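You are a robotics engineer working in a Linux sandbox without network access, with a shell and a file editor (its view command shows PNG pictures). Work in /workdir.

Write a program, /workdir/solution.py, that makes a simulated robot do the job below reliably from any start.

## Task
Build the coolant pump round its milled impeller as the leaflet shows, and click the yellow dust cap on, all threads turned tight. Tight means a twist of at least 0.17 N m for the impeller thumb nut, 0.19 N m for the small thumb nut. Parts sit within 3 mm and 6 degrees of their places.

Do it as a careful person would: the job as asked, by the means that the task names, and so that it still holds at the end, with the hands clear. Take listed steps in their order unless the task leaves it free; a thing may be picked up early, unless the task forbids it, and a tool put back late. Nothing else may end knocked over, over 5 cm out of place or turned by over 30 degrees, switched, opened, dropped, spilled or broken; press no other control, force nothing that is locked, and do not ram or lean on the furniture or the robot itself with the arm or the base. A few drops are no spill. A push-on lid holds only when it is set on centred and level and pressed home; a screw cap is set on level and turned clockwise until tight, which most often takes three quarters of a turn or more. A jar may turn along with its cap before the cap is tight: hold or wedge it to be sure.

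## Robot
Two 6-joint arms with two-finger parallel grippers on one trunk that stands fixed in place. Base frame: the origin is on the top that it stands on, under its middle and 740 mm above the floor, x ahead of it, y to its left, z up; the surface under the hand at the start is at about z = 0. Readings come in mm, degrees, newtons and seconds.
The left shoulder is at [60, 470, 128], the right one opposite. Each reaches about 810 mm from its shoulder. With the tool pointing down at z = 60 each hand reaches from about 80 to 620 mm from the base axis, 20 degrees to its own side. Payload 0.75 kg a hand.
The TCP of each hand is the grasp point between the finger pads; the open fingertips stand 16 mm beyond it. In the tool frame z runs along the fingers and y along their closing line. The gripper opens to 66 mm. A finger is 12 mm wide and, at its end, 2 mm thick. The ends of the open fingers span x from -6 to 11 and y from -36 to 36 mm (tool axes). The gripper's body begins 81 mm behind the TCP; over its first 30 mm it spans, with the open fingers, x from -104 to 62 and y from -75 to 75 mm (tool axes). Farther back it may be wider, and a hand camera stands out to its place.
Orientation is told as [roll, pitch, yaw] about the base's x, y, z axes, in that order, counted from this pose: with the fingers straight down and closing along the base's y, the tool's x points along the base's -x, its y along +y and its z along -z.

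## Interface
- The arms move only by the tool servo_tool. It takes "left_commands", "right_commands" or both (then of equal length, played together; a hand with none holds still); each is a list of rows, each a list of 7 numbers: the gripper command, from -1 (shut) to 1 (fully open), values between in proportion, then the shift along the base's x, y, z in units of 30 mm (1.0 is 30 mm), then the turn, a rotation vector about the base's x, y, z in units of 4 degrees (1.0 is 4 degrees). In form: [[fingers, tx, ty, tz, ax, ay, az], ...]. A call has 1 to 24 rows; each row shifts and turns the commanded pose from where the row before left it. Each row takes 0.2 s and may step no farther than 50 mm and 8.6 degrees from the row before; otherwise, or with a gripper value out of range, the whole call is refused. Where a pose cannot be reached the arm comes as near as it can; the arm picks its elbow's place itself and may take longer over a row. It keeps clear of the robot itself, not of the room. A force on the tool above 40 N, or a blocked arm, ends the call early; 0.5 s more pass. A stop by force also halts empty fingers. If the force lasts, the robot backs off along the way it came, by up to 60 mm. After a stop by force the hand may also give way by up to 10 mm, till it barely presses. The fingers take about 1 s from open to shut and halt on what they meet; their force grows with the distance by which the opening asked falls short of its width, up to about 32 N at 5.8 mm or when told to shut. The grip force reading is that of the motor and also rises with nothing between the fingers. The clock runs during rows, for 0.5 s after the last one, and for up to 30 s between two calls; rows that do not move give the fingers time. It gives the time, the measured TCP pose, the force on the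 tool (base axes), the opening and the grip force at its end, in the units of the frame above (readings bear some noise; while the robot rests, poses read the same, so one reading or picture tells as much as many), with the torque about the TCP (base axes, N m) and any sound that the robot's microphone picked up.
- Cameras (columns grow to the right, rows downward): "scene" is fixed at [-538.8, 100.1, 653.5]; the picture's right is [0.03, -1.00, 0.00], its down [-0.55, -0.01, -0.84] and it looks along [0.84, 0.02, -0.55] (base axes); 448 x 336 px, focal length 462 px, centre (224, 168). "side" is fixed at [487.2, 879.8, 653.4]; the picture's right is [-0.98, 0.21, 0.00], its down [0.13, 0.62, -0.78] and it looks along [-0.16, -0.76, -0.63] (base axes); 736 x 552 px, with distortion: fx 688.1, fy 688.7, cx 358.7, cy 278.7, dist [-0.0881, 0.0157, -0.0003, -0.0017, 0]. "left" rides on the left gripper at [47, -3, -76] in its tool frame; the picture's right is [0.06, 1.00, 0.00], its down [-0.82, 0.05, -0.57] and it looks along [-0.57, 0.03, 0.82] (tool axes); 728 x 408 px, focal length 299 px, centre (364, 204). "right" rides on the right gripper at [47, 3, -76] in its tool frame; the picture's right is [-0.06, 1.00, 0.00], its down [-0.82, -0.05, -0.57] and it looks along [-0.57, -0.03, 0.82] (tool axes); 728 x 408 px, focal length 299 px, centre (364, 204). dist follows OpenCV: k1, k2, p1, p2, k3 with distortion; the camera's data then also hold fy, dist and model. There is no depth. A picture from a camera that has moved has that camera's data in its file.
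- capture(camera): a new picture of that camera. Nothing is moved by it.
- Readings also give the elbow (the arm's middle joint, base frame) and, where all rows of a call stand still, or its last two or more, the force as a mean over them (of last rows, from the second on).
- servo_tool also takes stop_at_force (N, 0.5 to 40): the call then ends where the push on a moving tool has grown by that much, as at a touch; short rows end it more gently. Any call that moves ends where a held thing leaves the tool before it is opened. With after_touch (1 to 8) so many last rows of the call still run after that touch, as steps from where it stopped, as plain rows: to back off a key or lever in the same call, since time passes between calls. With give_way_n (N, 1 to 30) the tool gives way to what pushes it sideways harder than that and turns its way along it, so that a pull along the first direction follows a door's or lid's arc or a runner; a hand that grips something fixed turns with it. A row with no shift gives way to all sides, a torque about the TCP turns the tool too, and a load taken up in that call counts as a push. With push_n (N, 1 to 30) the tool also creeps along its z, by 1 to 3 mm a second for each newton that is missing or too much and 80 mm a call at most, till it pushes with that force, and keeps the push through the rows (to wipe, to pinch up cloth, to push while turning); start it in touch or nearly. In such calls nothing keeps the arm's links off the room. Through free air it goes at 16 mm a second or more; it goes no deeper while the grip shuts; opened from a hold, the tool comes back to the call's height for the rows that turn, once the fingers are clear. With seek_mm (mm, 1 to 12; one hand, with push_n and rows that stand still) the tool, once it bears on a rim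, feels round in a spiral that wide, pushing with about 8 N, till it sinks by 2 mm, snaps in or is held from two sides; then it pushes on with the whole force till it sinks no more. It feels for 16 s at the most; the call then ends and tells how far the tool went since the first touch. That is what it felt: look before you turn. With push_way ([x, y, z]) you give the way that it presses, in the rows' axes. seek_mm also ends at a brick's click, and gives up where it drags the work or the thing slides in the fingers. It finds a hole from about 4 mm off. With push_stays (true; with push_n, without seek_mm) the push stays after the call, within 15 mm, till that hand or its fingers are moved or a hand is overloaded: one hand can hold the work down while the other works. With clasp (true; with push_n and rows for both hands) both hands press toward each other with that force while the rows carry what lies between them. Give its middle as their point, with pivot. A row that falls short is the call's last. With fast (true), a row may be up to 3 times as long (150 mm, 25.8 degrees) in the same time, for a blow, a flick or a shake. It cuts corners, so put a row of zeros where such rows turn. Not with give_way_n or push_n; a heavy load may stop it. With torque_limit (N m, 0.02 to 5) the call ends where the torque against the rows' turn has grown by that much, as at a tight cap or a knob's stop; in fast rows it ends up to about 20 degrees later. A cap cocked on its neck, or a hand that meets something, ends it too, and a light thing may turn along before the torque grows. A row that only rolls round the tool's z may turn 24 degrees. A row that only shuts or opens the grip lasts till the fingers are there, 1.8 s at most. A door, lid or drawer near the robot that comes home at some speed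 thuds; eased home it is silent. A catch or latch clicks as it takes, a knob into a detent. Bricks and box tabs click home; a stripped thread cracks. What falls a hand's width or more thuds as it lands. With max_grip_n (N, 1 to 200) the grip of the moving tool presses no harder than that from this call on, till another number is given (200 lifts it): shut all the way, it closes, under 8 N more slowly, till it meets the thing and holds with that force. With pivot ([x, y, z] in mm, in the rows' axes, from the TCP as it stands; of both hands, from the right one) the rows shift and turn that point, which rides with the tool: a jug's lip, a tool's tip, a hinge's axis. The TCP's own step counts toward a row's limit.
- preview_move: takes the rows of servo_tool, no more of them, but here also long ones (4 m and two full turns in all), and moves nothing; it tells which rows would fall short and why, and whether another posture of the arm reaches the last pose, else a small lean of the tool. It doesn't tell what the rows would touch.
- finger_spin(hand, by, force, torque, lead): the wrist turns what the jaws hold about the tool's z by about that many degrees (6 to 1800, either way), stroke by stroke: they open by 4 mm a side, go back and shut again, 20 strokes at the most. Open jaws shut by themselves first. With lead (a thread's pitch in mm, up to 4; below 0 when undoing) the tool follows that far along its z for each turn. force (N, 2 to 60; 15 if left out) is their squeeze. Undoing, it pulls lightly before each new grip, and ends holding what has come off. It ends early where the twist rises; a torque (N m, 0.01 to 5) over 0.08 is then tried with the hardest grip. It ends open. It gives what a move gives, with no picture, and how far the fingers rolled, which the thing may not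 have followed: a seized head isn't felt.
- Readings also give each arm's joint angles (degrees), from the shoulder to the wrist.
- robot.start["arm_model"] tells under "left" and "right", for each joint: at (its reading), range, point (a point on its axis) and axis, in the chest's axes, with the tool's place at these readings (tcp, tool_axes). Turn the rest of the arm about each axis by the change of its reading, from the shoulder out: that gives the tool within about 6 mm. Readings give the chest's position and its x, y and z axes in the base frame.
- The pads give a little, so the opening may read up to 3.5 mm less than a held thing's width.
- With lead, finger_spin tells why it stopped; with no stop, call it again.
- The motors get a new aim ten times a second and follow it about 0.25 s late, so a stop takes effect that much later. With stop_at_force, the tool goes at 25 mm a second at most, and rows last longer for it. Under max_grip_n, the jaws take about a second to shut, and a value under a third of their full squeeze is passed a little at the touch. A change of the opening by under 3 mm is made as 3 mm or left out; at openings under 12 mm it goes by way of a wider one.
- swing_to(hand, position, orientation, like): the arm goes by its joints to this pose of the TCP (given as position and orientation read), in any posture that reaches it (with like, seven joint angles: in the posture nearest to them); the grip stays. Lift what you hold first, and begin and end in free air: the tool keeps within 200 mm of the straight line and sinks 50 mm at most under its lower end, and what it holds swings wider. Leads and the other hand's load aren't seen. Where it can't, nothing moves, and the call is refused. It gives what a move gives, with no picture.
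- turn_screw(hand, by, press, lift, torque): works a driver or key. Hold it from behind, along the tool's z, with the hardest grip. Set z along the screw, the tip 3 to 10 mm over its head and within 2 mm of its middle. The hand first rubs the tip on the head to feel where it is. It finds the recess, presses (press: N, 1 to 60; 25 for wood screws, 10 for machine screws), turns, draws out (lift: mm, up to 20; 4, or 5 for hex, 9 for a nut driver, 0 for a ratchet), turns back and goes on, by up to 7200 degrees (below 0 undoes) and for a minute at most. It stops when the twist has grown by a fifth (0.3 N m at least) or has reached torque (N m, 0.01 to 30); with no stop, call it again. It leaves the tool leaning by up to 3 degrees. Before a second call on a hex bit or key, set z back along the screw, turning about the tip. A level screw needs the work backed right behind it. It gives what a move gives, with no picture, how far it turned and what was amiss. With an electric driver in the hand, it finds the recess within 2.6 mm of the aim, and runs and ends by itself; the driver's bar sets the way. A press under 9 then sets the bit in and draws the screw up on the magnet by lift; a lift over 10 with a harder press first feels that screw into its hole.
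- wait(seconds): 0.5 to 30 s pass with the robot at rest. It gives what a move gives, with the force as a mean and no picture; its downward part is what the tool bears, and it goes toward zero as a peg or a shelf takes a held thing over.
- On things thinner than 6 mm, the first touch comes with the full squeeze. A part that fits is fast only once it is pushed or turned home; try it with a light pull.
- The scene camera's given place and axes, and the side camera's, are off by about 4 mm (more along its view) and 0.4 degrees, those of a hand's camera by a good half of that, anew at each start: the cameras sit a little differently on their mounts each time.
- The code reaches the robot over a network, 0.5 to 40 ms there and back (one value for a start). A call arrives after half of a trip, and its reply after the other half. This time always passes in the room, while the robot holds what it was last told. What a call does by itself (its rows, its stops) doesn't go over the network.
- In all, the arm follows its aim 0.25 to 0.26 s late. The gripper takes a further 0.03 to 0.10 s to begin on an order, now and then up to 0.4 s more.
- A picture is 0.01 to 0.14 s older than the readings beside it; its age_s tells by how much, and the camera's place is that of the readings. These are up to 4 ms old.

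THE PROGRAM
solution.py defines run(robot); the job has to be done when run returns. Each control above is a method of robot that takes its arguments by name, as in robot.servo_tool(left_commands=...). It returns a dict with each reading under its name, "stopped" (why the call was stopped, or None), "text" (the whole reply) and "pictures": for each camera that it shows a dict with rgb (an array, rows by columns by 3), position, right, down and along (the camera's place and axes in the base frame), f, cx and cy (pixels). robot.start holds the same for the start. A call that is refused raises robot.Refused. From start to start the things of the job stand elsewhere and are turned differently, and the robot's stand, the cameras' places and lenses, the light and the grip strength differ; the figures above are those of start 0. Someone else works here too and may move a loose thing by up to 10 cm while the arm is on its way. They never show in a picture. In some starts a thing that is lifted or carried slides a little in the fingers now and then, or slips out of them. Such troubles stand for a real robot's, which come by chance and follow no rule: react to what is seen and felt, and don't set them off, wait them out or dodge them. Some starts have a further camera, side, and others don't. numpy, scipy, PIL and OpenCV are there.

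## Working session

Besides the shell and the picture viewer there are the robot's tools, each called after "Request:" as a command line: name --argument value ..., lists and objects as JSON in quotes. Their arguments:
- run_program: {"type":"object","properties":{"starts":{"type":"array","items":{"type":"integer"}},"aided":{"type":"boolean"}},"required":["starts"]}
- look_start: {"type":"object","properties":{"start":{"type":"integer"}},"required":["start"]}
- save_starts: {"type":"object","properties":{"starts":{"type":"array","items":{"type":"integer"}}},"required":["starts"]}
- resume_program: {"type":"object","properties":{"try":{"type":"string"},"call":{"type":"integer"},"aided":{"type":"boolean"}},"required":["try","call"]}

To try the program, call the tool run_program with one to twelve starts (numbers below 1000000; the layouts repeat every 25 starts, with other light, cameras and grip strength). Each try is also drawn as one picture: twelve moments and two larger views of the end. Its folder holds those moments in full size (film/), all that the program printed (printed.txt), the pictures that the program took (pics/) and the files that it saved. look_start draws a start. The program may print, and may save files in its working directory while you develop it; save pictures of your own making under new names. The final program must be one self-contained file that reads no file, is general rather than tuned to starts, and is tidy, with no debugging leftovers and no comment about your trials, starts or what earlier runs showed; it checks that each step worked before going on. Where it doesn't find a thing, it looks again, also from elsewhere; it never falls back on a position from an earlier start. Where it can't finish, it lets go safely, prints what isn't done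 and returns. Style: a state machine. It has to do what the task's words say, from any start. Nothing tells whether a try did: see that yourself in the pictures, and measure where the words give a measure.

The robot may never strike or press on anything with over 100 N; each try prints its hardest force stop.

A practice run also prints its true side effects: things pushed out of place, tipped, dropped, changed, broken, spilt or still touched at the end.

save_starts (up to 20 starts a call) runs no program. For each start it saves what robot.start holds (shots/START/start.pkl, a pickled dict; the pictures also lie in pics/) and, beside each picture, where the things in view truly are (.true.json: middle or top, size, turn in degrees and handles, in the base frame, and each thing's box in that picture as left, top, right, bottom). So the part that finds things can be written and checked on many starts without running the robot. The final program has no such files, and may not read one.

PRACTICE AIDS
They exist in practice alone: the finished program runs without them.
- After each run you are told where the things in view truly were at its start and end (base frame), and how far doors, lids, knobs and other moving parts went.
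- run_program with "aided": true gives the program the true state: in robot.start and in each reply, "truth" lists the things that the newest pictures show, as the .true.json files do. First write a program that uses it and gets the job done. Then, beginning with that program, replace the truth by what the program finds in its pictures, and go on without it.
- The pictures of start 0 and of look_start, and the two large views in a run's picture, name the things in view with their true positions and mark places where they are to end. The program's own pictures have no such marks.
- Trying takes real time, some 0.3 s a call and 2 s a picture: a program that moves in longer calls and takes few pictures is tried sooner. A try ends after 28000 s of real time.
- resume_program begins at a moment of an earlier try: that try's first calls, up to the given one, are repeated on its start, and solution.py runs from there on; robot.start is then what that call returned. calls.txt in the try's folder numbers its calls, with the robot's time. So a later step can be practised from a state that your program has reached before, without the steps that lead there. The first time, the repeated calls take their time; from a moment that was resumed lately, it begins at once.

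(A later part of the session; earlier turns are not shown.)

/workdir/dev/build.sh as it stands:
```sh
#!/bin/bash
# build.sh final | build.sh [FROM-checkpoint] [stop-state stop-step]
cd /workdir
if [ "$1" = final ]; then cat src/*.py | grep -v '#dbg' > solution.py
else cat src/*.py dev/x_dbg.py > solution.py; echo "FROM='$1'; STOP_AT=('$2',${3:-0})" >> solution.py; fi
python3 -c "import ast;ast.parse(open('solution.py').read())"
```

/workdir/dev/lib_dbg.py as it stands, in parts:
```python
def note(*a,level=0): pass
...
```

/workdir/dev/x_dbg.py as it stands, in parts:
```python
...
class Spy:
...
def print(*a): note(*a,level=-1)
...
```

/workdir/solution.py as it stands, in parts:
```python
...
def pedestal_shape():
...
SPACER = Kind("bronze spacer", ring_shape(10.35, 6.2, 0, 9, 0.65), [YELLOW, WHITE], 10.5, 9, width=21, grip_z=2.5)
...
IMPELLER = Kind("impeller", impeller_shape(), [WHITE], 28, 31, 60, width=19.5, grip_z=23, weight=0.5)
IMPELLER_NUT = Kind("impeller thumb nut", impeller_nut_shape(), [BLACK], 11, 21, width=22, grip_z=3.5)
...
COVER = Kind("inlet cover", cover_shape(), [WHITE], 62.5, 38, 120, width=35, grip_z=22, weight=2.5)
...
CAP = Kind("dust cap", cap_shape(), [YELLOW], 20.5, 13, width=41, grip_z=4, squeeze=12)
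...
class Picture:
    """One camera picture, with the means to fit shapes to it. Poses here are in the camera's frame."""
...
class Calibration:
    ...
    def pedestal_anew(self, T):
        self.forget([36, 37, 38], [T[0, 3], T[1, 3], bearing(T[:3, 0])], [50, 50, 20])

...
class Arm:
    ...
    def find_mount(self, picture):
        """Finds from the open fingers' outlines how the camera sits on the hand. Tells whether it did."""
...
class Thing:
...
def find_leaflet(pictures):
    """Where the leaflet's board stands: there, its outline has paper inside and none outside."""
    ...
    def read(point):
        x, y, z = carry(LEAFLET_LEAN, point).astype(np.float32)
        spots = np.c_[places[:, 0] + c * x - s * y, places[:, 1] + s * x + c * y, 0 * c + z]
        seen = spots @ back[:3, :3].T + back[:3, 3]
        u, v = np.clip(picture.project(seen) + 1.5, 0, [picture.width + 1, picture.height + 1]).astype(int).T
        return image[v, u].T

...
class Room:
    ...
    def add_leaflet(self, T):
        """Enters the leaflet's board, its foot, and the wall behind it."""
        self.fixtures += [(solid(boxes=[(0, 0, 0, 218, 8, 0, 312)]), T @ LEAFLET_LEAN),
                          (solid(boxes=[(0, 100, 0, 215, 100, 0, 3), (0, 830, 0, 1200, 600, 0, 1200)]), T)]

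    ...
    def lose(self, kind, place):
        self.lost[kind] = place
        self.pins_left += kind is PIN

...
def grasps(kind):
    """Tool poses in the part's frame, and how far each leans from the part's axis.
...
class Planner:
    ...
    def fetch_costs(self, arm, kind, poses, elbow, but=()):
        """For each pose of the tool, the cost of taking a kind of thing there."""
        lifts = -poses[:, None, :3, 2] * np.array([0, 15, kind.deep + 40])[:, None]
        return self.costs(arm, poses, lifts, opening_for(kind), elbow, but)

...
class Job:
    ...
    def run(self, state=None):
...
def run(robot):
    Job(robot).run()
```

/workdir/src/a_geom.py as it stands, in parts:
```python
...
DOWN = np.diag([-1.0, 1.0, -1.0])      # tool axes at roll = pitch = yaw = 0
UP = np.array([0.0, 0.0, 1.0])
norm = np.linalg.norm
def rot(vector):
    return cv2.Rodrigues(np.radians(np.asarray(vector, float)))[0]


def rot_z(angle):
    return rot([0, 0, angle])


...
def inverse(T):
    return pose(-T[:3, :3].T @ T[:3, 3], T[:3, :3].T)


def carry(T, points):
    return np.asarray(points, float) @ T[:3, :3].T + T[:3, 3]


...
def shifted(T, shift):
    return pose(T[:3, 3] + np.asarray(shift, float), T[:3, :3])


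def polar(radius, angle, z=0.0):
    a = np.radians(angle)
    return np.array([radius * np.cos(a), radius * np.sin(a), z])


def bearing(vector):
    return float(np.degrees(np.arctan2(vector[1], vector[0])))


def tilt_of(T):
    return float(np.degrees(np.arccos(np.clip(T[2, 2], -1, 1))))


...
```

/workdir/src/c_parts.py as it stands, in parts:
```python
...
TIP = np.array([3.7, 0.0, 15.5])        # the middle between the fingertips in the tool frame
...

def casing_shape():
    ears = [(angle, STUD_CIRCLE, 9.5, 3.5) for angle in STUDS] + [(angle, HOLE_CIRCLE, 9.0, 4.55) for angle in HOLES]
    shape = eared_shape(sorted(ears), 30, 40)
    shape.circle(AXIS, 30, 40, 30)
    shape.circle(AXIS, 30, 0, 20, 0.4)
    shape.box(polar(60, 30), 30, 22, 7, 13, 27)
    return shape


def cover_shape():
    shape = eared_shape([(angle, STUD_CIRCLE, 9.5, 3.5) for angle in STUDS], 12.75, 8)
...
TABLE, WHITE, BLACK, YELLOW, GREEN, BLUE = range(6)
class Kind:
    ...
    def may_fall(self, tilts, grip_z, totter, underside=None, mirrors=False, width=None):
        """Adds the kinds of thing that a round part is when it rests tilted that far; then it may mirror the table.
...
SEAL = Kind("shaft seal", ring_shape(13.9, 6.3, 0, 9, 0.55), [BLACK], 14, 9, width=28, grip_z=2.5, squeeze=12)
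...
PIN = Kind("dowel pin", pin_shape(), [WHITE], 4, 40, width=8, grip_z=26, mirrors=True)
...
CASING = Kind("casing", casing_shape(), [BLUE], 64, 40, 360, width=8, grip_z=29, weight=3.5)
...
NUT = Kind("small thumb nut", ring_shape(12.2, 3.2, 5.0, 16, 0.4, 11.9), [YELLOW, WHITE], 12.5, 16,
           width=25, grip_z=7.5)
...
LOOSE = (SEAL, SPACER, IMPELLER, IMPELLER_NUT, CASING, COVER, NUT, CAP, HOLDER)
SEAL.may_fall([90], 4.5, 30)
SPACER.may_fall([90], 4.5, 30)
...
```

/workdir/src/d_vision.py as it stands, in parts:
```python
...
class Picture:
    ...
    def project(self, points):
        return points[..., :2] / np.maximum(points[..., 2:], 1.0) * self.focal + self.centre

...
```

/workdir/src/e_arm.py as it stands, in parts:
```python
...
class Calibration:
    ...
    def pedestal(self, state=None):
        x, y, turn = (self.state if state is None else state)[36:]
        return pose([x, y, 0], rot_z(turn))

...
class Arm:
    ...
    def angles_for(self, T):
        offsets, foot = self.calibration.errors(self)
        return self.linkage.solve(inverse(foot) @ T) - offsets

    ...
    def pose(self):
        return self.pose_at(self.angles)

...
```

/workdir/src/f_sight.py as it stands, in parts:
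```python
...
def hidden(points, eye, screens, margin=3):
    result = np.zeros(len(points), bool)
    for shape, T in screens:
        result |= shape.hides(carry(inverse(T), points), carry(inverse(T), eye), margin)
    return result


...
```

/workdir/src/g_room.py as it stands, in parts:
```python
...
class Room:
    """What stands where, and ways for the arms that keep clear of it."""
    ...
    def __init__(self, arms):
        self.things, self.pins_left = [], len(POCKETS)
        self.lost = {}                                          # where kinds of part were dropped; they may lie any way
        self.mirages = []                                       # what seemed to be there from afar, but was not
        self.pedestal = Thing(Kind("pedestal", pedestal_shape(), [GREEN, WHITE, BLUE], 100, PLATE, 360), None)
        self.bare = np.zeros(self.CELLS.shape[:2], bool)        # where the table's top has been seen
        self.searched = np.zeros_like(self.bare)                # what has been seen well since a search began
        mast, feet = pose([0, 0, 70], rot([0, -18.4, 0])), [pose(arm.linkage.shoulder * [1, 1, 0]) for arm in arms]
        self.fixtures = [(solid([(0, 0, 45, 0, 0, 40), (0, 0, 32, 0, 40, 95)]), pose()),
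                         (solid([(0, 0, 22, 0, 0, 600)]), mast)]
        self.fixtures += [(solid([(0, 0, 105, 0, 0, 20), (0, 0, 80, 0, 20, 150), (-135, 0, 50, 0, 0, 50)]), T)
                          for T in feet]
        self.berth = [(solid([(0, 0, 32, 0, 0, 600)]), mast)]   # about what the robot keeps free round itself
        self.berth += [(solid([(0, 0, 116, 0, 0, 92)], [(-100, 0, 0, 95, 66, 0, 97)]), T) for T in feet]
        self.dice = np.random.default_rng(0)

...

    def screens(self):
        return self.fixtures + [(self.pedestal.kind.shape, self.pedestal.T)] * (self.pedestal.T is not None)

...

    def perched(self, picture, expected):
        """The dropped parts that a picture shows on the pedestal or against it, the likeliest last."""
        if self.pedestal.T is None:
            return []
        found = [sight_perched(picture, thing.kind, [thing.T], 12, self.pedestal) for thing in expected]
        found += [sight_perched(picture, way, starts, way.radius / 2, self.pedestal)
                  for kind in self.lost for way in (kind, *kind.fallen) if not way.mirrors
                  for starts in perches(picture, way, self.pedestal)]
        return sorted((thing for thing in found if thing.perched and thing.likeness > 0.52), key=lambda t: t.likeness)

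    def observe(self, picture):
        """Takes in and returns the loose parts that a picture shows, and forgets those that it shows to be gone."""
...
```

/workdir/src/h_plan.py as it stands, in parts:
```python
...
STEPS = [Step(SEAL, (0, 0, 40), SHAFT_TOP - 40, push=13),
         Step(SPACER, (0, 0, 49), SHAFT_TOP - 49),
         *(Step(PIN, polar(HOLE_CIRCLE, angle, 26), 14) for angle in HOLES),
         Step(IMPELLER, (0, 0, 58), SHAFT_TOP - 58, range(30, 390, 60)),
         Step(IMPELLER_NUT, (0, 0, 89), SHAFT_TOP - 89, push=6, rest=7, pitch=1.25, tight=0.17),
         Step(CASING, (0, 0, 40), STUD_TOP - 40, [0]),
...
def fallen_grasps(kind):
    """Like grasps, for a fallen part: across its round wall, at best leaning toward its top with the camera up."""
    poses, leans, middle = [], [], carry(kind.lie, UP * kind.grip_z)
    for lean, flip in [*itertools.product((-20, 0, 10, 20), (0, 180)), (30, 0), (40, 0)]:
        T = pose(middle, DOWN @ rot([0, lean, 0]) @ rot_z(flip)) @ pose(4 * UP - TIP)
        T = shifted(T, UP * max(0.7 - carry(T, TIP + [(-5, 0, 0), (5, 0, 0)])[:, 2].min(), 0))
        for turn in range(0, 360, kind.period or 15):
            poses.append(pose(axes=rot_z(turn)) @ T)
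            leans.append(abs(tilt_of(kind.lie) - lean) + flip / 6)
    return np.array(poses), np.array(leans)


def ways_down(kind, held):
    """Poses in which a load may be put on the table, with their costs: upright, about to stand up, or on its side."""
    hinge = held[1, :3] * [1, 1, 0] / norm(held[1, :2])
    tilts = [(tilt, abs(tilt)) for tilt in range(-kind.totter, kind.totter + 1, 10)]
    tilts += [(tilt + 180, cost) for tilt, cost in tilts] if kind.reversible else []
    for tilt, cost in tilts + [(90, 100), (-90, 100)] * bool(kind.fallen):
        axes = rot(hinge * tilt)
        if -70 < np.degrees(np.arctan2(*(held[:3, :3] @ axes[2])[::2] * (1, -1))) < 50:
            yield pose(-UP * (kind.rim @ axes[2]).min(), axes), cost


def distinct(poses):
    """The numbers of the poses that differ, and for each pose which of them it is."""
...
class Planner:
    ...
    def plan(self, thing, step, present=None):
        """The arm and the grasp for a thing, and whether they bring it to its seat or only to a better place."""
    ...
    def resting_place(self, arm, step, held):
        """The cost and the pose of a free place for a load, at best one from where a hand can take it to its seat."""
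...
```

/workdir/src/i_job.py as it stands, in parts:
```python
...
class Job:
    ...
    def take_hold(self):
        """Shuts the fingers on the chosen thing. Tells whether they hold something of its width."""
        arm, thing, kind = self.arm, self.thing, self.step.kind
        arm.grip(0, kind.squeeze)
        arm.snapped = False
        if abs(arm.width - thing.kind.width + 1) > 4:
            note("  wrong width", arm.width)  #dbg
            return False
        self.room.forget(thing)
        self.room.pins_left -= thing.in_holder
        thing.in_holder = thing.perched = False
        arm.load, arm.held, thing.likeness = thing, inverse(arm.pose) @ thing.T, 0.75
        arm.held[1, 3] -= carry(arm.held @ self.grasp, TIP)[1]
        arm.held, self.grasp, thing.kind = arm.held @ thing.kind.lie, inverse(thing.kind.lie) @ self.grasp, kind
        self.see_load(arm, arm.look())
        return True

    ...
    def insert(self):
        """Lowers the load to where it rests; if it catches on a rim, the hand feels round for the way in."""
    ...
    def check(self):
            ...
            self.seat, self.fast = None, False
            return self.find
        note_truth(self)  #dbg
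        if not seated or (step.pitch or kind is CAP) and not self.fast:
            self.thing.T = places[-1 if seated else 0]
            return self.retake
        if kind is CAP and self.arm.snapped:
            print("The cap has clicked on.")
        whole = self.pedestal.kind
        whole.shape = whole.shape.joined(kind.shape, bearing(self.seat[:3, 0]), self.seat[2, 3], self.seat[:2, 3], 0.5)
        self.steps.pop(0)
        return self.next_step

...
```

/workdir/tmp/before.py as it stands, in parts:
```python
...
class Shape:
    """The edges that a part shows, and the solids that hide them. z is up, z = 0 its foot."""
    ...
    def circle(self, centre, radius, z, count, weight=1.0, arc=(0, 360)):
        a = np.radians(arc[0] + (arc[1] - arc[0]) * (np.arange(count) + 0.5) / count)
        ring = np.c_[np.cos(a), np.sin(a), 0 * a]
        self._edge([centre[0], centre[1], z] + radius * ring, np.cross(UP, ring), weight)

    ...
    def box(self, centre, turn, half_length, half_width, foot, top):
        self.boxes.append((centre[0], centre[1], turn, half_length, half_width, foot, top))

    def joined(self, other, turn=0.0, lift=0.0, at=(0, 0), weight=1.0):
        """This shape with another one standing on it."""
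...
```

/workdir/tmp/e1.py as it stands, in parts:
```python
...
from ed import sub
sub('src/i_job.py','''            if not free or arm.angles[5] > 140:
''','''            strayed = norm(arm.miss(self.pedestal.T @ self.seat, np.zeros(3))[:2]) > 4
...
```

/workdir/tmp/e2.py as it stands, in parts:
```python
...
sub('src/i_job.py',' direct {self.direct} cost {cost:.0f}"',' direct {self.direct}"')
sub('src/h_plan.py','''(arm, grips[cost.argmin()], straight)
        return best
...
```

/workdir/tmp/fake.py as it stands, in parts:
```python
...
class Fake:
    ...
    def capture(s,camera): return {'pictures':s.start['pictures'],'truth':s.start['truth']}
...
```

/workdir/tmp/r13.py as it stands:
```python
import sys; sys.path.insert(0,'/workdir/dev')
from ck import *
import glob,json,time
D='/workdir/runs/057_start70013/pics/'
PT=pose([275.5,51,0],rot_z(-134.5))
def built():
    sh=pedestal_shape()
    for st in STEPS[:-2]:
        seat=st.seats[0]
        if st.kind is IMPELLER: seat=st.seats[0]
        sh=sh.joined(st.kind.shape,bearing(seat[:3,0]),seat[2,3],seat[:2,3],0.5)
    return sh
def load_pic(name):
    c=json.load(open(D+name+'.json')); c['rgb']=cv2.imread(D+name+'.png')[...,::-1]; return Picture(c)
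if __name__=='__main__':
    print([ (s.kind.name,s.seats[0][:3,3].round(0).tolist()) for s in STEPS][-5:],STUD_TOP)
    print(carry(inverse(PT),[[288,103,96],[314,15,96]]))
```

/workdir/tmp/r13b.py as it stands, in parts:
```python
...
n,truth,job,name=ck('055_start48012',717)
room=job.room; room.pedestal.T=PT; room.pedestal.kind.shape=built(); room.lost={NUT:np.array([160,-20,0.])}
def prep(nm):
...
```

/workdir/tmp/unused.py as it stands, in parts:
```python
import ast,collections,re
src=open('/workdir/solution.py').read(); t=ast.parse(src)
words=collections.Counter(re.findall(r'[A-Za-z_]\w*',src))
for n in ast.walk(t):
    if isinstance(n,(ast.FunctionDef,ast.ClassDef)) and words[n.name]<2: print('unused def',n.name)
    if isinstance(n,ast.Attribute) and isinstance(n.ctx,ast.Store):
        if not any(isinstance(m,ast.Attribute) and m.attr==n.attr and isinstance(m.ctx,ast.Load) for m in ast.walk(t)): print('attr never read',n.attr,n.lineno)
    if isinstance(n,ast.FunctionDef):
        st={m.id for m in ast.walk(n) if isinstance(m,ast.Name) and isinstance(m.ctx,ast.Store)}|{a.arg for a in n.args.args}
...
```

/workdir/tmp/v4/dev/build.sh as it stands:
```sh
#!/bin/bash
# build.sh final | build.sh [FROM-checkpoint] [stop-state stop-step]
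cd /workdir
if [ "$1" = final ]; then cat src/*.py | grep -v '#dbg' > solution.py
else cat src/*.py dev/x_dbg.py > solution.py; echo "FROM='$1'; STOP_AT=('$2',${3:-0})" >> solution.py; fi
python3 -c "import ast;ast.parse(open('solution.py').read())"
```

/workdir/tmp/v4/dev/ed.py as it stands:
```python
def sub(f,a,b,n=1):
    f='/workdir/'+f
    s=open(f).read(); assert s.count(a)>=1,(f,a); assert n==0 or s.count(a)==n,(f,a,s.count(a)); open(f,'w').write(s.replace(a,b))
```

```bash
cd /workdir && cat > tmp/e20.py <<'E'
import sys; sys.path.insert(0,'dev')
from ed import sub
sub('src/c_parts.py','''def casing_shape():
    ears =''','''def outlet_shape():
    shape = Shape()
    shape.box(polar(60, 30), 30, 22, 7, 13, 27)
    return shape


def casing_shape():
    ears =''')
sub('src/c_parts.py','''    shape.box(polar(60, 30), 30, 22, 7, 13, 27)
    return shape


def cover_shape''','''    return shape.joined(outlet_shape())


def cover_shape''')
sub('src/c_parts.py','''SEAL.may_fall([90], 4.5, 30)''','''BRASS = {NUT: NUT.shape, CASING: outlet_shape()}    # what of the built pump looks like a dropped yellow part
SEAL.may_fall([90], 4.5, 30)''')
sub('src/g_room.py','''        self.mirages = []                                       # what seemed to be there from afar, but was not
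''','''        self.mirages = []                                       # what seemed to be there from afar, but was not
        self.brass = Shape()                                    # the yellow pieces that have been built in
''')
sub('src/g_room.py','''    def screens(self):''','''    def build_in(self, kind, seat):
        """Makes a seated part a piece of the pedestal."""
        whole, where = self.pedestal.kind, (bearing(seat[:3, 0]), seat[2, 3], seat[:2, 3], 0.5)
        whole.shape = whole.shape.joined(kind.shape, *where)
        self.brass = self.brass.joined(BRASS.get(kind, Shape()), *where)

    def screens(self):''')
sub('src/g_room.py','''    def perched(self, picture, expected):''','''    def is_brass(self, picture, thing):
        """Whether what a picture shows as a loose thing may be a yellow piece of the pump itself."""
        eye, middle = picture.camera[:3, 3], carry(thing.T, UP * thing.kind.height / 2)
        behind = middle + 30 * (middle - eye) / norm(middle - eye)
        return YELLOW in thing.kind.colours and hidden([behind], eye, [(self.brass, self.pedestal.T)], 3.5)[0]

    def perched(self, picture, expected):''')
sub('src/g_room.py','''        return sorted((thing for thing in found if thing.perched and thing.likeness > 0.52), key=lambda t: t.likeness)''',
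'''        found = [thing for thing in found if thing.perched and thing.likeness > 0.52]
        return sorted((thing for thing in found if not self.is_brass(picture, thing)), key=lambda t: t.likeness)''')
sub('src/i_job.py','''        whole = self.pedestal.kind
        whole.shape = whole.shape.joined(kind.shape, bearing(self.seat[:3, 0]), self.seat[2, 3], self.seat[:2, 3], 0.5)
''','''        self.room.build_in(kind, self.seat)
''')
sub('src/h_plan.py','''    """Like grasps, for a fallen part: across its round wall, at best leaning toward its top with the camera up."""
    poses, leans, middle = [], [], carry(kind.lie, UP * kind.grip_z)
    for lean, flip in [*itertools.product((-20, 0, 10, 20), (0, 180)), (30, 0), (40, 0)]:
        T = pose(middle, DOWN @ rot([0, lean, 0]) @ rot_z(flip)) @ pose(4 * UP - TIP)
        T = shifted(T, UP * max(0.7 - carry(T, TIP + [(-5, 0, 0), (5, 0, 0)])[:, 2].min(), 0))
        for turn in range(0, 360, kind.period or 15):
            poses.append(pose(axes=rot_z(turn)) @ T)
            leans.append(abs(tilt_of(kind.lie) - lean) + flip / 6)
    return np.array(poses), np.array(leans)
''','''    """Like grasps, for a fallen part: across its round wall, at best leaning toward its top with the camera up.

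    A part that has rolled against something may have to be taken by its faces, which counts as a great lean.
    """
    poses, leans, tilt = [], [], tilt_of(kind.lie)
    ways = [(kind.grip_z, DOWN @ rot([0, lean, 0]) @ rot_z(flip), abs(tilt - lean) + flip / 6)
            for lean, flip in [*itertools.product((-20, 0, 10, 20), (0, 180)), (30, 0), (40, 0)]]
    if round(tilt) == 90 and kind.upright is not PIN:
        ways += [(kind.upright.height / 2, rot_z(turn) @ DOWN @ rot([0, lean, 0]), 125 + abs(lean) / 10)
                 for turn in (90, -90) for lean in range(-45, 46, 15)]
    for z, axes, lean in ways:
        T = pose(carry(kind.lie, UP * z), axes) @ pose(4 * UP - TIP)
        T = shifted(T, UP * max(0.7 - carry(T, TIP + [(-5, 0, 0), (5, 0, 0)])[:, 2].min(), 0))
        for turn in range(0, 360, kind.period or 15):
            poses.append(pose(axes=rot_z(turn)) @ T)
            leans.append(lean)
    return np.array(poses), np.array(leans)


def by_faces(held):
    """Whether the fingers close along the axis of a part that is at pose held of the tool."""
    return abs(held[1, 2]) > 0.7
''')
sub('src/h_plan.py','''    hinge = held[1, :3] * [1, 1, 0] / norm(held[1, :2])
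    tilts = [(tilt, abs(tilt)) for tilt in range(-kind.totter, kind.totter + 1, 10)]
''','''    across = held[0 if by_faces(held) else 1, :2]
    hinge = np.r_[across / norm(across), 0]
    tilts = [(tilt, abs(tilt)) for tilt in range(-kind.totter, kind.totter + 1, 10) if not by_faces(held)]
''')
sub('src/i_job.py','''        if abs(arm.width - thing.kind.width + 1) > 4:
            note("  wrong width"''','''        arm.span = kind.height if by_faces(inverse(self.grasp) @ thing.kind.lie) else thing.kind.width
        if abs(arm.width - arm.span + 1) > 4:
            note("  wrong width"''')
E
python3 tmp/e20.py; grep -n "self.load" src/e_arm.py | head -20; sed -n 292,304p src/e_arm.py; sed -n 545,585p src/i_job.py
cat > tmp/foot.py <<'E'
import sys; sys.path.insert(0,'/workdir/tmp')
from r13b import *
ims=[]
for nm in ('924_left','981_left','899_right'):
    pic,fit,d=prep(nm); im=cv2.resize(pic.rgb[...,::-1],None,fx=2,fy=2,interpolation=cv2.INTER_CUBIC)
    for r,z,c in((45,0,(0,0,255)),(55,0,(0,255,0)),(55,40,(255,255,0))):
        P=np.array([polar(r,a,z) for a in range(0,360,5)])
        for p in pic.project(carry(inverse(pic.camera),P)): cv2.circle(im,tuple(np.round(p*2).astype(int).tolist()),2,c,-1)
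    ims.append(im[:600,-560:])
cv2.imwrite('/workdir/tmp/foot.png',np.hstack(ims))
E
python3 tmp/foot.py
```

```text
145:        self.load, self.held = None, None       # the thing in the fingers, and its pose in the tool frame
192:        weight = self.load.kind.weight if self.load else 0
212:        if load and self.load:
213:            part = self.load.kind.balls()
298:        if self.load and (left or self.width < 0.4 * self.load.kind.width):
299:            raise Trouble(f"the {self.load.kind.name} has slipped out of the fingers")
        self.trim = np.clip(self.trim + free * (self.aim - self.aim_for(self.angles, way)), -limit, limit)
        self.check_load()
        return True

    def check_load(self):
        left = "held thing left" in (self.reply["stopped"] or "")
        if self.load and (left or self.width < 0.4 * self.load.kind.width):
            raise Trouble(f"the {self.load.kind.name} has slipped out of the fingers")

    def bridge(self, start, end, shift=46, turn=8):
        """Angles from start to end that lie a row apart at most."""
        step = step_between(*self.linkage.forward(np.array([start, end])))
        return list(np.linspace(start, end, int(max(norm(step[:3]) / shift, norm(step[3:]) / turn)) + 2)[1:])

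    def retake(self):
        """Grips a part anew that is on the pedestal but not home."""
        arm, kind = self.arm, self.step.kind
        self.attempt(f"seating the {kind.name}", 4)
        T, deep = self.thing.T @ self.grasp, kind.deep
        arm.opening, self.fast = let_go_at(kind) + 2, False
        self.travel(arm, shifted(T, UP * max(deep + 35, 150 - T[2, 3])))
        self.see_pedestal(arm, arm.look(), 15)
        arm.glide(shifted(T, UP * (deep + 20)))
        for height in (deep + 10, deep + 3, deep / 2 + 1, 2.5, 0.3):
            self.sink(arm, shifted(T, UP * height), tip_for(kind), 0.3)
        return self.insert if self.take_hold() else self.release

    def recover(self):
        """Gets the hand into free air after trouble, and starts the step over."""
        for arm in self.arms:
            if arm.load and arm.width < 0.4 * arm.load.kind.width:
                self.room.lose(arm.load.kind, arm.pose[:3, 3])
                arm.load = None
                if norm(arm.pose[:2, 3] - self.pedestal.T[:2, 3]) > 110:
                    self.seat = None
            if arm not in self.parked:
                if not arm.load:
                    arm.grip(max(arm.opening, arm.width + 8))
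                arm.rise(max(arm.pose[2, 3] + 20, 150))
        if self.pedestal.T is None or not all(arm.calibrated for arm in self.arms):
            return self.find_mounts
        return self.carry_on

    def finish(self):
        for arm in self.arms:
            self.park(arm)

    def stand_down(self):
        """Puts down what is held and clears the hands, as far as that can be done."""
        self.tries.clear()
        for action in [self.set_down] * bool(self.arm and self.arm.load) + [self.recover, self.finish]:
            with contextlib.suppress(Trouble, GiveUp, ValueError, self.robot.Refused):
                action()
```

View /workdir/tmp/foot.png

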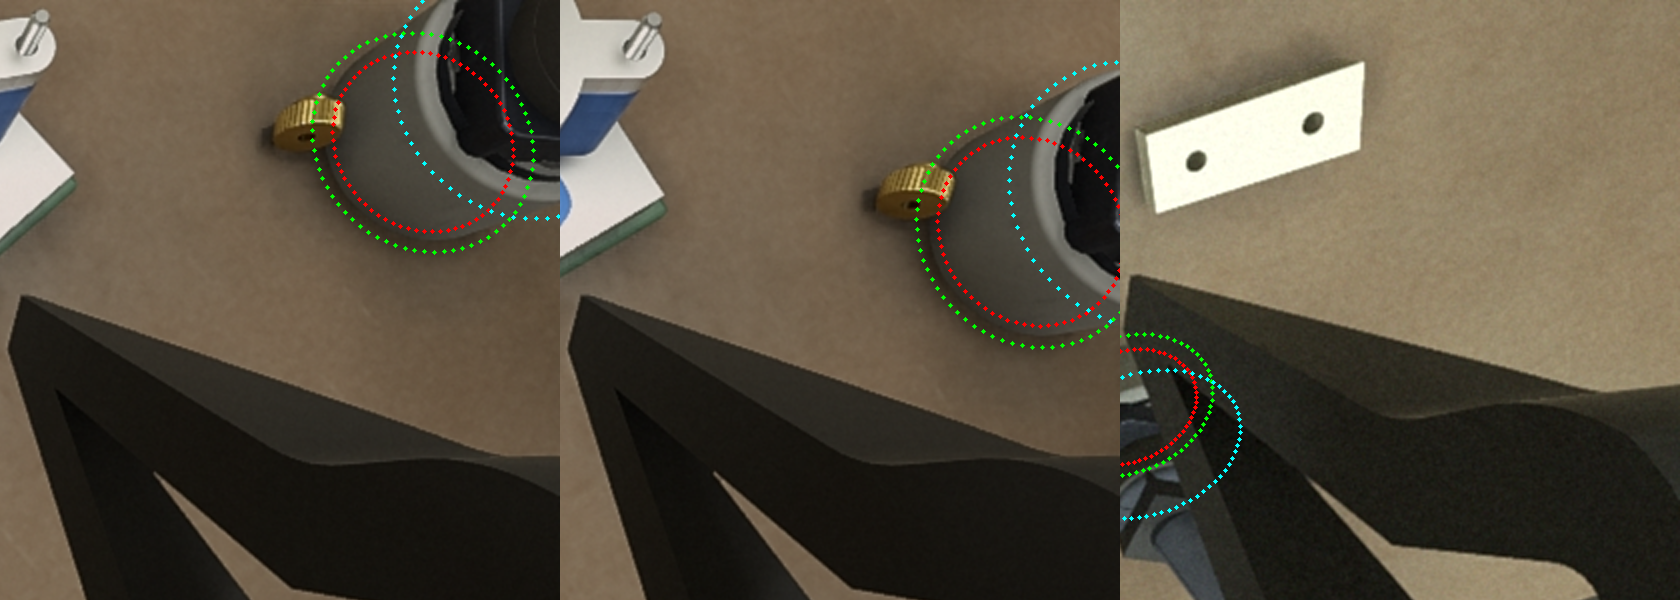

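```bash
cd /workdir && cat > tmp/e21.py <<'E'
import sys; sys.path.insert(0,'dev')
from ed import sub
sub('src/e_arm.py','''        self.load, self.held = None, None       # the thing in the fingers, and its pose in the tool frame
''','''        self.load, self.held = None, None       # the thing in the fingers, and its pose in the tool frame
        self.span = 0.0                         # how wide it is where they hold it
''')
sub('src/e_arm.py','self.width < 0.4 * self.load.kind.width','self.width < 0.4 * self.span')
sub('src/i_job.py','arm.width < 0.4 * arm.load.kind.width','arm.width < 0.4 * arm.span')
sub('src/g_room.py','(0, 0, 45, 0, 0, 40), (0, 0, 32, 0, 40, 95)','(0, 0, 50, 0, 0, 50), (0, 0, 32, 0, 50, 95)')
E
python3 tmp/e21.py; grep -n "\.load = \|\.load, " src/*.py | cut -c1-150; head -c 900 shots/13/pics/000_scene.true.json; ls shots | tr '\n' ' '; ls shots/13 shots/13/pics
cat > tmp/p13.py <<'E'
import sys; sys.path.insert(0,'/workdir/tmp')
from r13b import *
room.brass=Shape()
for st in STEPS[:-2]: 
    s=st.seats[0]; room.brass=room.brass.joined(BRASS.get(st.kind,Shape()),bearing(s[:3,0]),s[2,3],s[:2,3],0.5)
room.fixtures[0]=Room(job.arms).fixtures[0]
if __name__=='__main__':
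    names='850_left 855_left 864_left 871_right 879_left 887_left 891_left 919_left 924_left 928_left 976_left 981_left'.split()
    with Pool(2) as p:
        for o in p.imap(one,names): print(o)
    pic,_,_=prep('981_left'); room.things=[]; t=[t for t in room.observe(pic) if t.kind.upright is NUT][0]
    job.planner.banned=[]
    t0=time.time(); plan=job.planner.plan(t,STEPS[-2]); print('plan',time.time()-t0)
    if plan:
        arm,g,direct=plan; T=t.T@g; print(arm.hand,direct,T,arm.angles_for(T)); held=inverse(g)@t.kind.lie; print(by_faces(held))
        c,place=job.planner.resting_place(arm,STEPS[-2],held); print(c,place,place@inverse(held))
E
time python3 tmp/p13.py
```

```text
src/e_arm.py:145:        self.load, self.held = None, None       # the thing in the fingers, and its pose in the tool frame
src/i_job.py:121:        fit = fit_in_hand(picture, arm.load, arm.held, arm.mount, self.room.hiding(picture))
src/i_job.py:180:        arm.load, arm.held, thing.likeness = thing, inverse(arm.pose) @ thing.T, 0.75
src/i_job.py:189:        arm.load = None
src/i_job.py:363:        thing, (_, place) = arm.load, self.planner.resting_place(arm, self.step, arm.held)
src/i_job.py:438:        arm.load, thread = None, 360 * step.rest / step.pitch
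src/i_job.py:564:                arm.load = None
{"time_s": 0.0, "things": [{"name": "shaft seal", "centre": [493.0, 287.0, 5.0], "size": [28.0, 28.0, 9.0], "yaw": -128.0, "tilt": 0, "foot_top_z": [0.0, 9.0], "box": [174, 288, 189, 303]}, {"name": "bronze spacer", "centre": [389.0, 345.0, 5.0], "size": [21.0, 21.0, 9.0], "yaw": -116.0, "tilt": 0, "foot_top_z": [0.0, 9.0], "box": [238, 294, 249, 306]}, {"name": "milled impeller", "centre": [321.0, 223.0, 16.0], "size": [56.0, 56.0, 31.0], "yaw": 173.0, "tilt": 0, "foot_top_z": [0.0, 31.0], "box": [233, 231, 258, 255]}, {"name": "dowel pin", "centre": [30.0, -149.0, 24.0], "size": [8.0, 8.0, 40.0], "yaw": -151.0, "tilt": 0, "foot_top_z": [4.0, 44.0]}, {"name": "dowel pin", "centre": [-14.0, -173.0, 24.0], "size": [8.0, 8.0, 40.0], "yaw": -151.0, "tilt": 0, "foot_top_z": [4.0, 44.0]}, {"name": "pump casing", "centre": [457.0, 127.0, 20.0], "size": [115.0, 124.0, 40.0], "yaw": 50.0, "tilt"0 1 10 1001 11 12 123456 13 14 15 16 161803 17 18 19 2 20 21 22 23 24 250003 27182 3 31415 4 400019 5 5037 512345 6 60000 60001 60002 60003 60004 60005 60006 60007 60008 60009 60010 60011 60012 60013 60014 60015 60016 60017 60018 60019 650012 7 777701 77777 8 888888 9 999999 shots/13:
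pics
start.pkl

shots/13/pics:
000_left.json
000_left.png
000_left.true.json
000_right.json
000_right.png
000_right.true.json
000_scene.json
000_scene.png
000_scene.true.json
000_side.json
000_side.png
000_side.true.json
850_left ped 0.71 n205 [ 2.5 -2.8 -1.2  0.2  1.2 -2.4]
     90 perched False mid [ 180.9 -115.2   11.5] base [67.  3. -1.] like 0.58 scale 1.4
855_left ped 0.68 n206 [ 0.   2.5  0.4  0.3  1.3 -2.4]
864_left ped 0.72 n233 [-1.6 -1.8  0.1  0.1  1.2 -2.5]
     90 perched False mid [ 180.5 -114.9   11.2] base [67.  3. -1.] like 0.49 scale 0.9
871_right ped 0.70 n200 [ 5.7 -1.3  3.6 -1.5 -2.7  3.7]
     180 perched False mid [ 178.1 -114.     8.1] base [69.  4.  0.] like 0.33 scale 1.1
879_left ped 0.68 n223 [ 0.1 -3.6 -0.3  0.1  1.1 -2.6]
887_left ped 0.71 n192 [ 5.1 -0.3  0.2  0.2  1.  -2.4]
891_left ped 0.65 n193 [ 5.   2.1 -0.6  0.4  0.8 -2.3]
919_left ped 0.77 n220 [-0.  -1.6 -2.   0.5  1.4 -2.5]
     90 perched False mid [345.6  55.   12.1] base [  73. -234.   -0.] like 0.38 scale 0.6
924_left ped 0.75 n178 [ 2.   1.5  0.7  0.1  1.2 -2.3]
     90 perched False mid [ 180.5 -114.9   11.4] base [67.  3. -1.] like 0.66 scale 1.0
928_left ped 0.68 n205 [ 0.   2.9  0.9  0.3  1.3 -2.4]
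976_left ped 0.79 n206 [-1.1 -1.7 -3.9  0.6  1.5 -2.5]
981_left ped 0.74 n165 [ 1.8  1.3  0.5 -0.   1.2 -2.3]
     90 perched False mid [ 179.6 -114.9   11.8] base [68.  3. -0.] like 0.65 scale 1.1
plan 6.724222898483276
left False [[-0.96  0.12 -0.26 74.17]
 [ 0.12  0.99  0.03  2.64]
 [ 0.26  0.   -0.97 22.  ]
 [ 0.    0.    0.    1.  ]] [-82.93  32.32  84.31 -14.15  67.07 -68.72]
True
101.76240978651167 [[  0.07  -0.25   0.97 150.  ]
 [ -0.25   0.93   0.26 120.  ]
 [ -0.97  -0.26   0.    12.17]
 [  0.     0.     0.     1.  ]] [[ -0.26   0.97  -0.   158.69]
 [  0.97   0.26   0.   118.5 ]
 [ -0.    -0.    -1.    23.67]
 [  0.     0.     0.     1.  ]]
real	0m35.557s
user	0m55.000s
sys	0m0.243s
```

```bash
cd /workdir && cat > tmp/p14.py <<'E'
import sys; sys.path.insert(0,'/workdir/tmp')
from r13b import *
K={'shaft seal':SEAL,'bronze spacer':SPACER,'milled impeller':IMPELLER,'dowel pin':PIN,'pump casing':CASING,'inlet cover':COVER,'impeller thumb nut':IMPELLER_NUT,'dust cap':CAP,'small thumb nut':NUT}
old=room.fixtures[0]; new=Room(job.arms).fixtures[0]; room.fixtures=room.fixtures[:4]; job.planner.banned=[]; room.things=[]
room.pedestal.kind.shape=pedestal_shape()
for s in range(25):
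    ts={}
    for f in glob.glob(f'/workdir/shots/{s}/pics/*.true.json'):
        for t in json.load(open(f))['things']: ts[(t['name'],tuple(t['centre']))]=t
    for t in ts.values():
        if t['name']=='pump pedestal': room.pedestal.T=pose([*t['centre'][:2],0],rot_z(t['yaw']))
    for t in ts.values():
        if t['name'] in K and norm(t['centre'][:2])<125+K[t['name']].radius:
            k=K[t['name']]; T=pose([*t['centre'][:2],4*(k is PIN)],rot_z(t['yaw'])); g,l=grasps(k); r=[]
            for fx in (old,new):
                room.fixtures[0]=fx
                r.append([round(float((job.planner.fetch_costs(a,k,T@g,38)+(l/8)**2).min())) for a in job.arms])
            if r[0]!=r[1] or min(r[1])>40: print(s,t['name'],t['centre'][:2],r)
print('done')
E
time python3 tmp/p14.py
cat > tmp/x_last.py <<'E'

def experiment(job):
    for st in STEPS[:-2]: job.room.build_in(st.kind, st.seats[0])
    job.steps = list(STEPS[-2:]); job.room.pins_left = 0
    job.room.lose(NUT, np.array([101., 9, 40]))
    pics = {n: Picture(job.robot.capture(camera=n)["pictures"][n]) for n in ("scene", "side")}
    SPY.start = dict(SPY.start, pictures={n: job.robot.capture(camera=n)["pictures"][n] for n in ("scene", "side", "left", "right")})
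    job.room.add_leaflet(find_leaflet(list(pics.values())))
    for a in job.arms: a.find_mount(Picture(SPY.start["pictures"][a.hand]))
    job.pedestal.T = pose([275.5, 51, 0], rot_z(-134.5)); job.calibration.pedestal_anew(job.pedestal.T)
    for p in pics.values(): job.room.observe(p)
    job.find_pedestal_ = job.find_pedestal
    job.find_pedestal = job.calibrate
    job.run(job.find_mounts)
E
dev/build.sh && cat tmp/x_last.py >> solution.py; grep -n "robot.start" src/*.py | cut -c1-170; sed -n 822,826p runs/057_start70013/calls.txt
```

```text
0 dust cap [64.0, -91.0] [[1, 0], [1, 1]]
2 small thumb nut [71.0, 60.0] [[1, 1], [2, 3]]
4 shaft seal [69.0, 53.0] [[3, 3], [4, 3]]
14 shaft seal [84.0, 21.0] [[5, 3], [6, 4]]
done
src/e_arm.py:142:        self.linkage = Linkage(robot.start["arm_model"][hand], np.array(robot.start["chest position"], float))
src/e_arm.py:149:        self.take_readings(robot.start)
src/i_job.py:78:                for name in ("scene", "side") if name in self.robot.start["pictures"]]
src/i_job.py:196:        pictures = {name: Picture(data) for name, data in self.robot.start["pictures"].items()}
822 1033.6 s preview_move
823 1036.6 s servo_tool
824 1036.6 s capture
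825 1036.6 s capture
826 1049.3 s swing_to
real	0m4.945s
user	0m4.449s
sys	0m0.441s
```

Request:
save_starts --starts '[70013]'

```text
shots/70013: start.pkl, pics/000_scene.true.json, pics/000_right.true.json, pics/000_left.true.json, pics/000_side.true.json
```

```bash
cd /workdir && cat >> tmp/x_last.py <<'E'

_Spy_init = Spy.__init__
def _init(s, robot):
    _Spy_init(s, robot)
    first = pickle.load(open('/workdir/shots/70013/start.pkl', 'rb'))
    s.start = {**first, **{k: v for k, v in robot.start.items() if k not in ('pictures', 'arm_model')}}
Spy.__init__ = _init
E
dev/build.sh && cat tmp/x_last.py >> solution.py && python3 -c "import ast;ast.parse(open('solution.py').read())"
```

```text
(no output)
```

Request:
resume_program --try "057_start70013" --call 787 --aided true

```text
start 70013: the program ran to its end; ended at 1335 s after 281 calls; force stops 0; side effects: none; picture: runs/059_start70013/film.png
truly, at the start (base frame, mm): shaft seal middle [493.0, 287.0, 5.0], turned -128.0 degrees; bronze spacer middle [389.0, 346.0, 5.0], turned -116.0 degrees; milled impeller middle [321.0, 223.0, 16.0], turned 173.0 degrees; dowel pin middle [30.0, -149.0, 24.0], turned -151.0 degrees; dowel pin middle [-14.0, -173.0, 24.0], turned -151.0 degrees; pump casing middle [457.0, 127.0, 20.0], turned 50.0 degrees; inlet cover middle [232.0, -125.0, 19.0], turned -134.0 degrees; impeller thumb nut middle [596.0, 247.0, 11.0], turned 56.0 degrees; dust cap middle [59.0, -233.0, 7.0], turned 107.0 degrees; small thumb nut middle [184.0, -267.0, 8.0], turned -55.0 degrees; small thumb nut middle [355.0, -55.0, 8.0], turned -173.0 degrees; small thumb nut middle [101.0, 9.0, 8.0], turned -46.0 degrees; pump pedestal middle [276.0, 50.0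, 51.0], turned -135.0 degrees; leaflet middle [551.0, -169.0, 133.0], turned -143.0 degrees; dowel holder middle [8.0, -161.0, 10.0], turned -151.0 degrees
truly, at the end (base frame, mm): dowel pin middle [239.0, 86.0, 46.0], turned 179.0 degrees; pump casing middle [275.0, 47.0, 60.0], turned -135.0 degrees; inlet cover middle [284.0, 40.0, 99.0], turned -135.0 degrees; impeller thumb nut middle [276.0, 50.0, 99.0], turned 60.0 degrees; dust cap middle [276.0, 49.0, 115.0], turned 91.0 degrees; small thumb nut middle [289.0, 101.0, 96.0], turned 23.0 degrees; small thumb nut middle [225.0, 36.0, 96.0], turned 87.0 degrees; small thumb nut middle [313.0, 12.0, 96.0], turned 44.0 degrees; dowel holder middle [9.0, -162.0, 10.0], turned -150.0 degrees; pump pedestal middle [276.0, 50.0, 51.0], turned -135.0 degrees; leaflet middle [551.0, -169.0, 133.0], turned -143.0 degrees
[227] Tight: small thumb nut, 0.33 N m, 6.0 turns
[279] The cap has clicked on.
[281] The pump is built.
calls 281 cpu 117
```

```bash
cd /workdir && grep -v "^[23] " runs/059_start70013/log.txt | grep "==\|plan\|Trouble\|set down\|wrong\|at grasp\|load share\|spot\|nut[0-9]" | cut -c1-170 | head -80; tar czf bak/v20.tgz src && dev/build.sh final && wc -l solution.py && awk 'length>120 {print FILENAME": "FNR": "length}' solution.py; python3 tmp/unused.py; grep -n "note\|truth\|dbg" solution.py; diff bak/solution_v19_final.py solution.py
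```

```text
0 [6] == find_mounts small thumb nut t=0
0 [6] == calibrate small thumb nut t=0
1 [22]   sees dowel-holder 7,-164 0.82/0.6, small-nut90 66,2 0.46/0.8
0 [37] == carry_on small thumb nut t=0
0 [37] == find small thumb nut t=0
0 [37] == approach small thumb nut t=0
0 [37]  plan left lean 15 direct False [-82.6  32.3  84.5 -15.4  67.9 -66.9] [65.9  2.5 -0. ]
1 [43]   sees small-nut90 68,2 0.57/1.8
1 [43]  plan left lean 15 direct False [-82.4  32.   84.7 -15.5  67.6 -67.9] [67.8  2.3  0.6]
0 [44] == pick small thumb nut t=0
1 [48]   spot share 0.58 [-0.3  0.   0.2 -0.  -0.1 -0.5]
1 [52]   at grasp [-0.8  1.  -0.  -0.  -0.3 -0.5]
1 [54]   load share 0.59 [ 0.   0.1  0.3 -0.1 -0.2 -0. ] w 16.00
1 [57]   load share 0.58 [ 0.  -0.   0.  -0.  -0.1 -0. ] w 16.00
0 [57] == carry_on small thumb nut t=0
0 [57] == set_down small thumb nut t=0
1 [61]   load share 0.70 [-2.2  0.7 -0.6 -0.1  0.5 -1.7] w 16.00
0 [66]   set down at [193.3 164.4  14.6] tilt 89.87 lean 1.69 [-65.8  10.4 118.8   1.2  52.4  10.3] 17.20
0 [69] == approach small thumb nut t=1038
0 [69]  plan left lean 0 direct True [-65.3   8.7 121.2   0.3  50.1  -2.9] [201.1 166.5   0. ]
1 [73]   sees small-nut90 203,162 0.66/1.8
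1 [73]  plan left lean 10 direct False [-58.4  11.3 118.1 -11.7  53.9 -64.8] [202.9 161.6   0.4]
1 [77]   sees small-nut90 203,161 0.59/1.8
1 [77]  plan left lean 10 direct False [-58.5  11.7 117.6 -11.4  54.4 -62.4] [203.2 161.4   0.1]
0 [78] == pick small thumb nut t=0
1 [82]   spot share 0.50 [-0.  -0.1  0.2  0.   0.   1.2]
1 [86]   at grasp [ 0.   0.2 -1.  -0.   0.1  1.3]
0 [88]   load share 0.41 [ 0.1  0.1  0.3  0.  -0.3 -0. ] w 23.50
0 [91]   load share 0.40 [ 0.1  0.   0.1  0.1 -0.2 -0. ] w 23.50
0 [91] == carry_on small thumb nut t=0
0 [91] == set_down small thumb nut t=0
0 [95]   load share 0.41 [ 0.1  0.  -0.   0.1 -0.2 -0. ] w 23.50
0 [101]   set down at [389.1 150.5  11.4] tilt 90.06 lean 10.82 [-44.6  38.1  73.    0.6  79.7   4.1] 13.40
0 [104] == approach small thumb nut t=1101
0 [104]  plan left lean 0 direct True [-44.4  29.5  87.6   0.3  62.9   3. ] [394.8 144.8   0. ]
1 [108]   sees small-nut90 397,147 0.56/1.8
1 [108]  plan left lean 20 direct False [-44.3  46.   60.5   0.8  93.5   3.6] [397.  147.   -1.1]
1 [112]   sees small-nut90 396,148 0.60/1.8
1 [112]  plan left lean 20 direct False [-44.4  45.9  61.2   0.9  92.9   4.1] [396.1 147.5  -3.3]
0 [113] == pick small thumb nut t=0
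1 [117]   spot share 0.57 [ 0.5  0.8  1.3  0.   0.1 -0.1]
1 [121]   at grasp [-0.5  0.2  0.1 -0.   0.8  0.1]
1 [123]   load share 0.82 [-2.3  0.1  0.  -0.4 -0.7  0.8] w 23.90
1 [126]   load share 0.79 [-0.2  0.1 -0.  -0.1  0.1  0. ] w 23.90
0 [126] == carry_on small thumb nut t=0
0 [126] == set_down small thumb nut t=0
1 [131]   load share 0.79 [-0.1  0.1 -0.1  0.1  0.  -0. ] w 23.90
0 [139]   set down at [390.1 151.8   1.3] tilt 9.91 lean 58.66 [-25.9  51.2  67.7 -45.3 100.  136.4] 13.00
0 [142] == approach small thumb nut t=1152
0 [142]  plan left lean 0 direct True [-44.3  28.   90.2   0.3  61.8   3.1] [388.8 151.2   0. ]
1 [147]  plan left lean 0 direct True [-44.2  28.   90.2   0.3  61.9   3.2] [389.4 151.7   0.7]
0 [148] == pick small thumb nut t=0
1 [152]   spot share 0.71 [-0.4  0.3  0.4 -0.2 -0.1 -0. ]
1 [156]   at grasp [ 0.6 -1.1 -0.2 -0.1  0.   0. ]
1 [158]   load share 0.73 [ 0.  -0.  -0.1 -0.7 -0.6 -0. ] w 23.30
1 [161]   load share 0.64 [ 0.1 -0.  -0.2  0.1  0.   0. ] w 23.30
0 [161] == carry_on small thumb nut t=0
0 [161] == align small thumb nut t=0
1 [165]   load share 0.75 [-0.   0.  -1.7  1.1  1.1 -0.2] w 23.30
1 [172]   load share 0.75 [ 0.   0.  -0.   0.1  0.   0. ] w 23.30
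0 [174] == insert small thumb nut t=0
0 [177] == screw small thumb nut t=1194
0 [227] == release small thumb nut t=1280
0 [230] == check small thumb nut t=1284
0 [231] == next_step dust cap t=0
0 [231] == find dust cap t=0
0 [231] == approach dust cap t=0
0 [231]  plan right lean -16 direct True [ 91.5 -15.3 152.4  -1.9  26.7  -2.4] [  56.9 -230.9    0.1]
1 [237]  plan right lean -16 direct True [ 90.5 -16.2 152.9  -1.3  27.1  -3.9] [  60.1 -233.9    1.3]
0 [238] == pick dust cap t=0
1 [242]   spot share 0.87 [-0.3  0.3  0.4 -0.1  0.2  0. ]
1 [246]   at grasp [-0.2 -0.  -0.7  0.3  0.4  0. ]
1 [248]   load share 0.81 [ 0.   0.4  0.1 -0.1 -0.  -0. ] w 39.90
1 [251]   load share 0.75 [-0.   0.3 -0.1  0.5  0.2  0. ] w 39.90
0 [251] == carry_on dust cap t=0
0 [251] == align dust cap t=0
1 [255]   load share 0.77 [ 0.  -0.1 -0.1  0.1  0.1  0. ] w 39.90
1 [262]   load share 0.72 [-0.   0.1 -0.1  0.  -0.1  0. ] w 39.90
0 [264] == insert dust cap t=0
0 [275] == release dust cap t=1329
2332 solution.py
351a352,357
> def outlet_shape():
>     shape = Shape()
>     shape.box(polar(60, 30), 30, 22, 7, 13, 27)
>     return shape
> 
> 
357,358c363
<     shape.box(polar(60, 30), 30, 22, 7, 13, 27)
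<     return shape
---
>     return shape.joined(outlet_shape())
452a458
> BRASS = {NUT: NUT.shape, CASING: outlet_shape()}    # what of the built pump looks like a dropped yellow part
792a799
>         self.span = 0.0                         # how wide it is where they hold it
941c948
<         if self.load and (left or self.width < 0.4 * self.load.kind.width):
---
>         if self.load and (left or self.width < 0.4 * self.span):
1288a1296
>         self.brass = Shape()                                    # the yellow pieces that have been built in
1293c1301
<         self.fixtures = [(solid([(0, 0, 45, 0, 0, 40), (0, 0, 32, 0, 40, 95)]), pose()),
---
>         self.fixtures = [(solid([(0, 0, 50, 0, 0, 50), (0, 0, 32, 0, 50, 95)]), pose()),
1305a1314,1319
>     def build_in(self, kind, seat):
>         """Makes a seated part a piece of the pedestal."""
>         whole, where = self.pedestal.kind, (bearing(seat[:3, 0]), seat[2, 3], seat[:2, 3], 0.5)
>         whole.shape = whole.shape.joined(kind.shape, *where)
>         self.brass = self.brass.joined(BRASS.get(kind, Shape()), *where)
> 
1334a1349,1354
>     def is_brass(self, picture, thing):
>         """Whether what a picture shows as a loose thing may be a yellow piece of the pump itself."""
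>         eye, middle = picture.camera[:3, 3], carry(thing.T, UP * thing.kind.height / 2)
>         behind = middle + 30 * (middle - eye) / norm(middle - eye)
>         return YELLOW in thing.kind.colours and hidden([behind], eye, [(self.brass, self.pedestal.T)], 3.5)[0]
> 
1343c1363,1364
<         return sorted((thing for thing in found if thing.perched and thing.likeness > 0.52), key=lambda t: t.likeness)
---
>         found = [thing for thing in found if thing.perched and thing.likeness > 0.52]
>         return sorted((thing for thing in found if not self.is_brass(picture, thing)), key=lambda t: t.likeness)
1516,1519c1537,1548
<     """Like grasps, for a fallen part: across its round wall, at best leaning toward its top with the camera up."""
<     poses, leans, middle = [], [], carry(kind.lie, UP * kind.grip_z)
<     for lean, flip in [*itertools.product((-20, 0, 10, 20), (0, 180)), (30, 0), (40, 0)]:
<         T = pose(middle, DOWN @ rot([0, lean, 0]) @ rot_z(flip)) @ pose(4 * UP - TIP)
---
>     """Like grasps, for a fallen part: across its round wall, at best leaning toward its top with the camera up.
> 
>     A part that has rolled against something may have to be taken by its faces, which counts as a great lean.
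>     """
>     poses, leans, tilt = [], [], tilt_of(kind.lie)
>     ways = [(kind.grip_z, DOWN @ rot([0, lean, 0]) @ rot_z(flip), abs(tilt - lean) + flip / 6)
>             for lean, flip in [*itertools.product((-20, 0, 10, 20), (0, 180)), (30, 0), (40, 0)]]
>     if round(tilt) == 90 and kind.upright is not PIN:
>         ways += [(kind.upright.height / 2, rot_z(turn) @ DOWN @ rot([0, lean, 0]), 125 + abs(lean) / 10)
>                  for turn in (90, -90) for lean in range(-45, 46, 15)]
>     for z, axes, lean in ways:
>         T = pose(carry(kind.lie, UP * z), axes) @ pose(4 * UP - TIP)
1523c1552
<             leans.append(abs(tilt_of(kind.lie) - lean) + flip / 6)
---
>             leans.append(lean)
1526a1556,1560
> def by_faces(held):
>     """Whether the fingers close along the axis of a part that is at pose held of the tool."""
>     return abs(held[1, 2]) > 0.7
> 
> 
1529,1530c1563,1565
<     hinge = held[1, :3] * [1, 1, 0] / norm(held[1, :2])
<     tilts = [(tilt, abs(tilt)) for tilt in range(-kind.totter, kind.totter + 1, 10)]
---
>     across = held[0 if by_faces(held) else 1, :2]
>     hinge = np.r_[across / norm(across), 0]
>     tilts = [(tilt, abs(tilt)) for tilt in range(-kind.totter, kind.totter + 1, 10) if not by_faces(held)]
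1896c1931,1932
<         if abs(arm.width - thing.kind.width + 1) > 4:
---
>         arm.span = kind.height if by_faces(inverse(self.grasp) @ thing.kind.lie) else thing.kind.width
>         if abs(arm.width - arm.span + 1) > 4:
2250,2251c2286
<         whole = self.pedestal.kind
<         whole.shape = whole.shape.joined(kind.shape, bearing(self.seat[:3, 0]), self.seat[2, 3], self.seat[:2, 3], 0.5)
---
>         self.room.build_in(kind, self.seat)
2271c2306
<             if arm.load and arm.width < 0.4 * arm.load.kind.width:
---
>             if arm.load and arm.width < 0.4 * arm.span:
```

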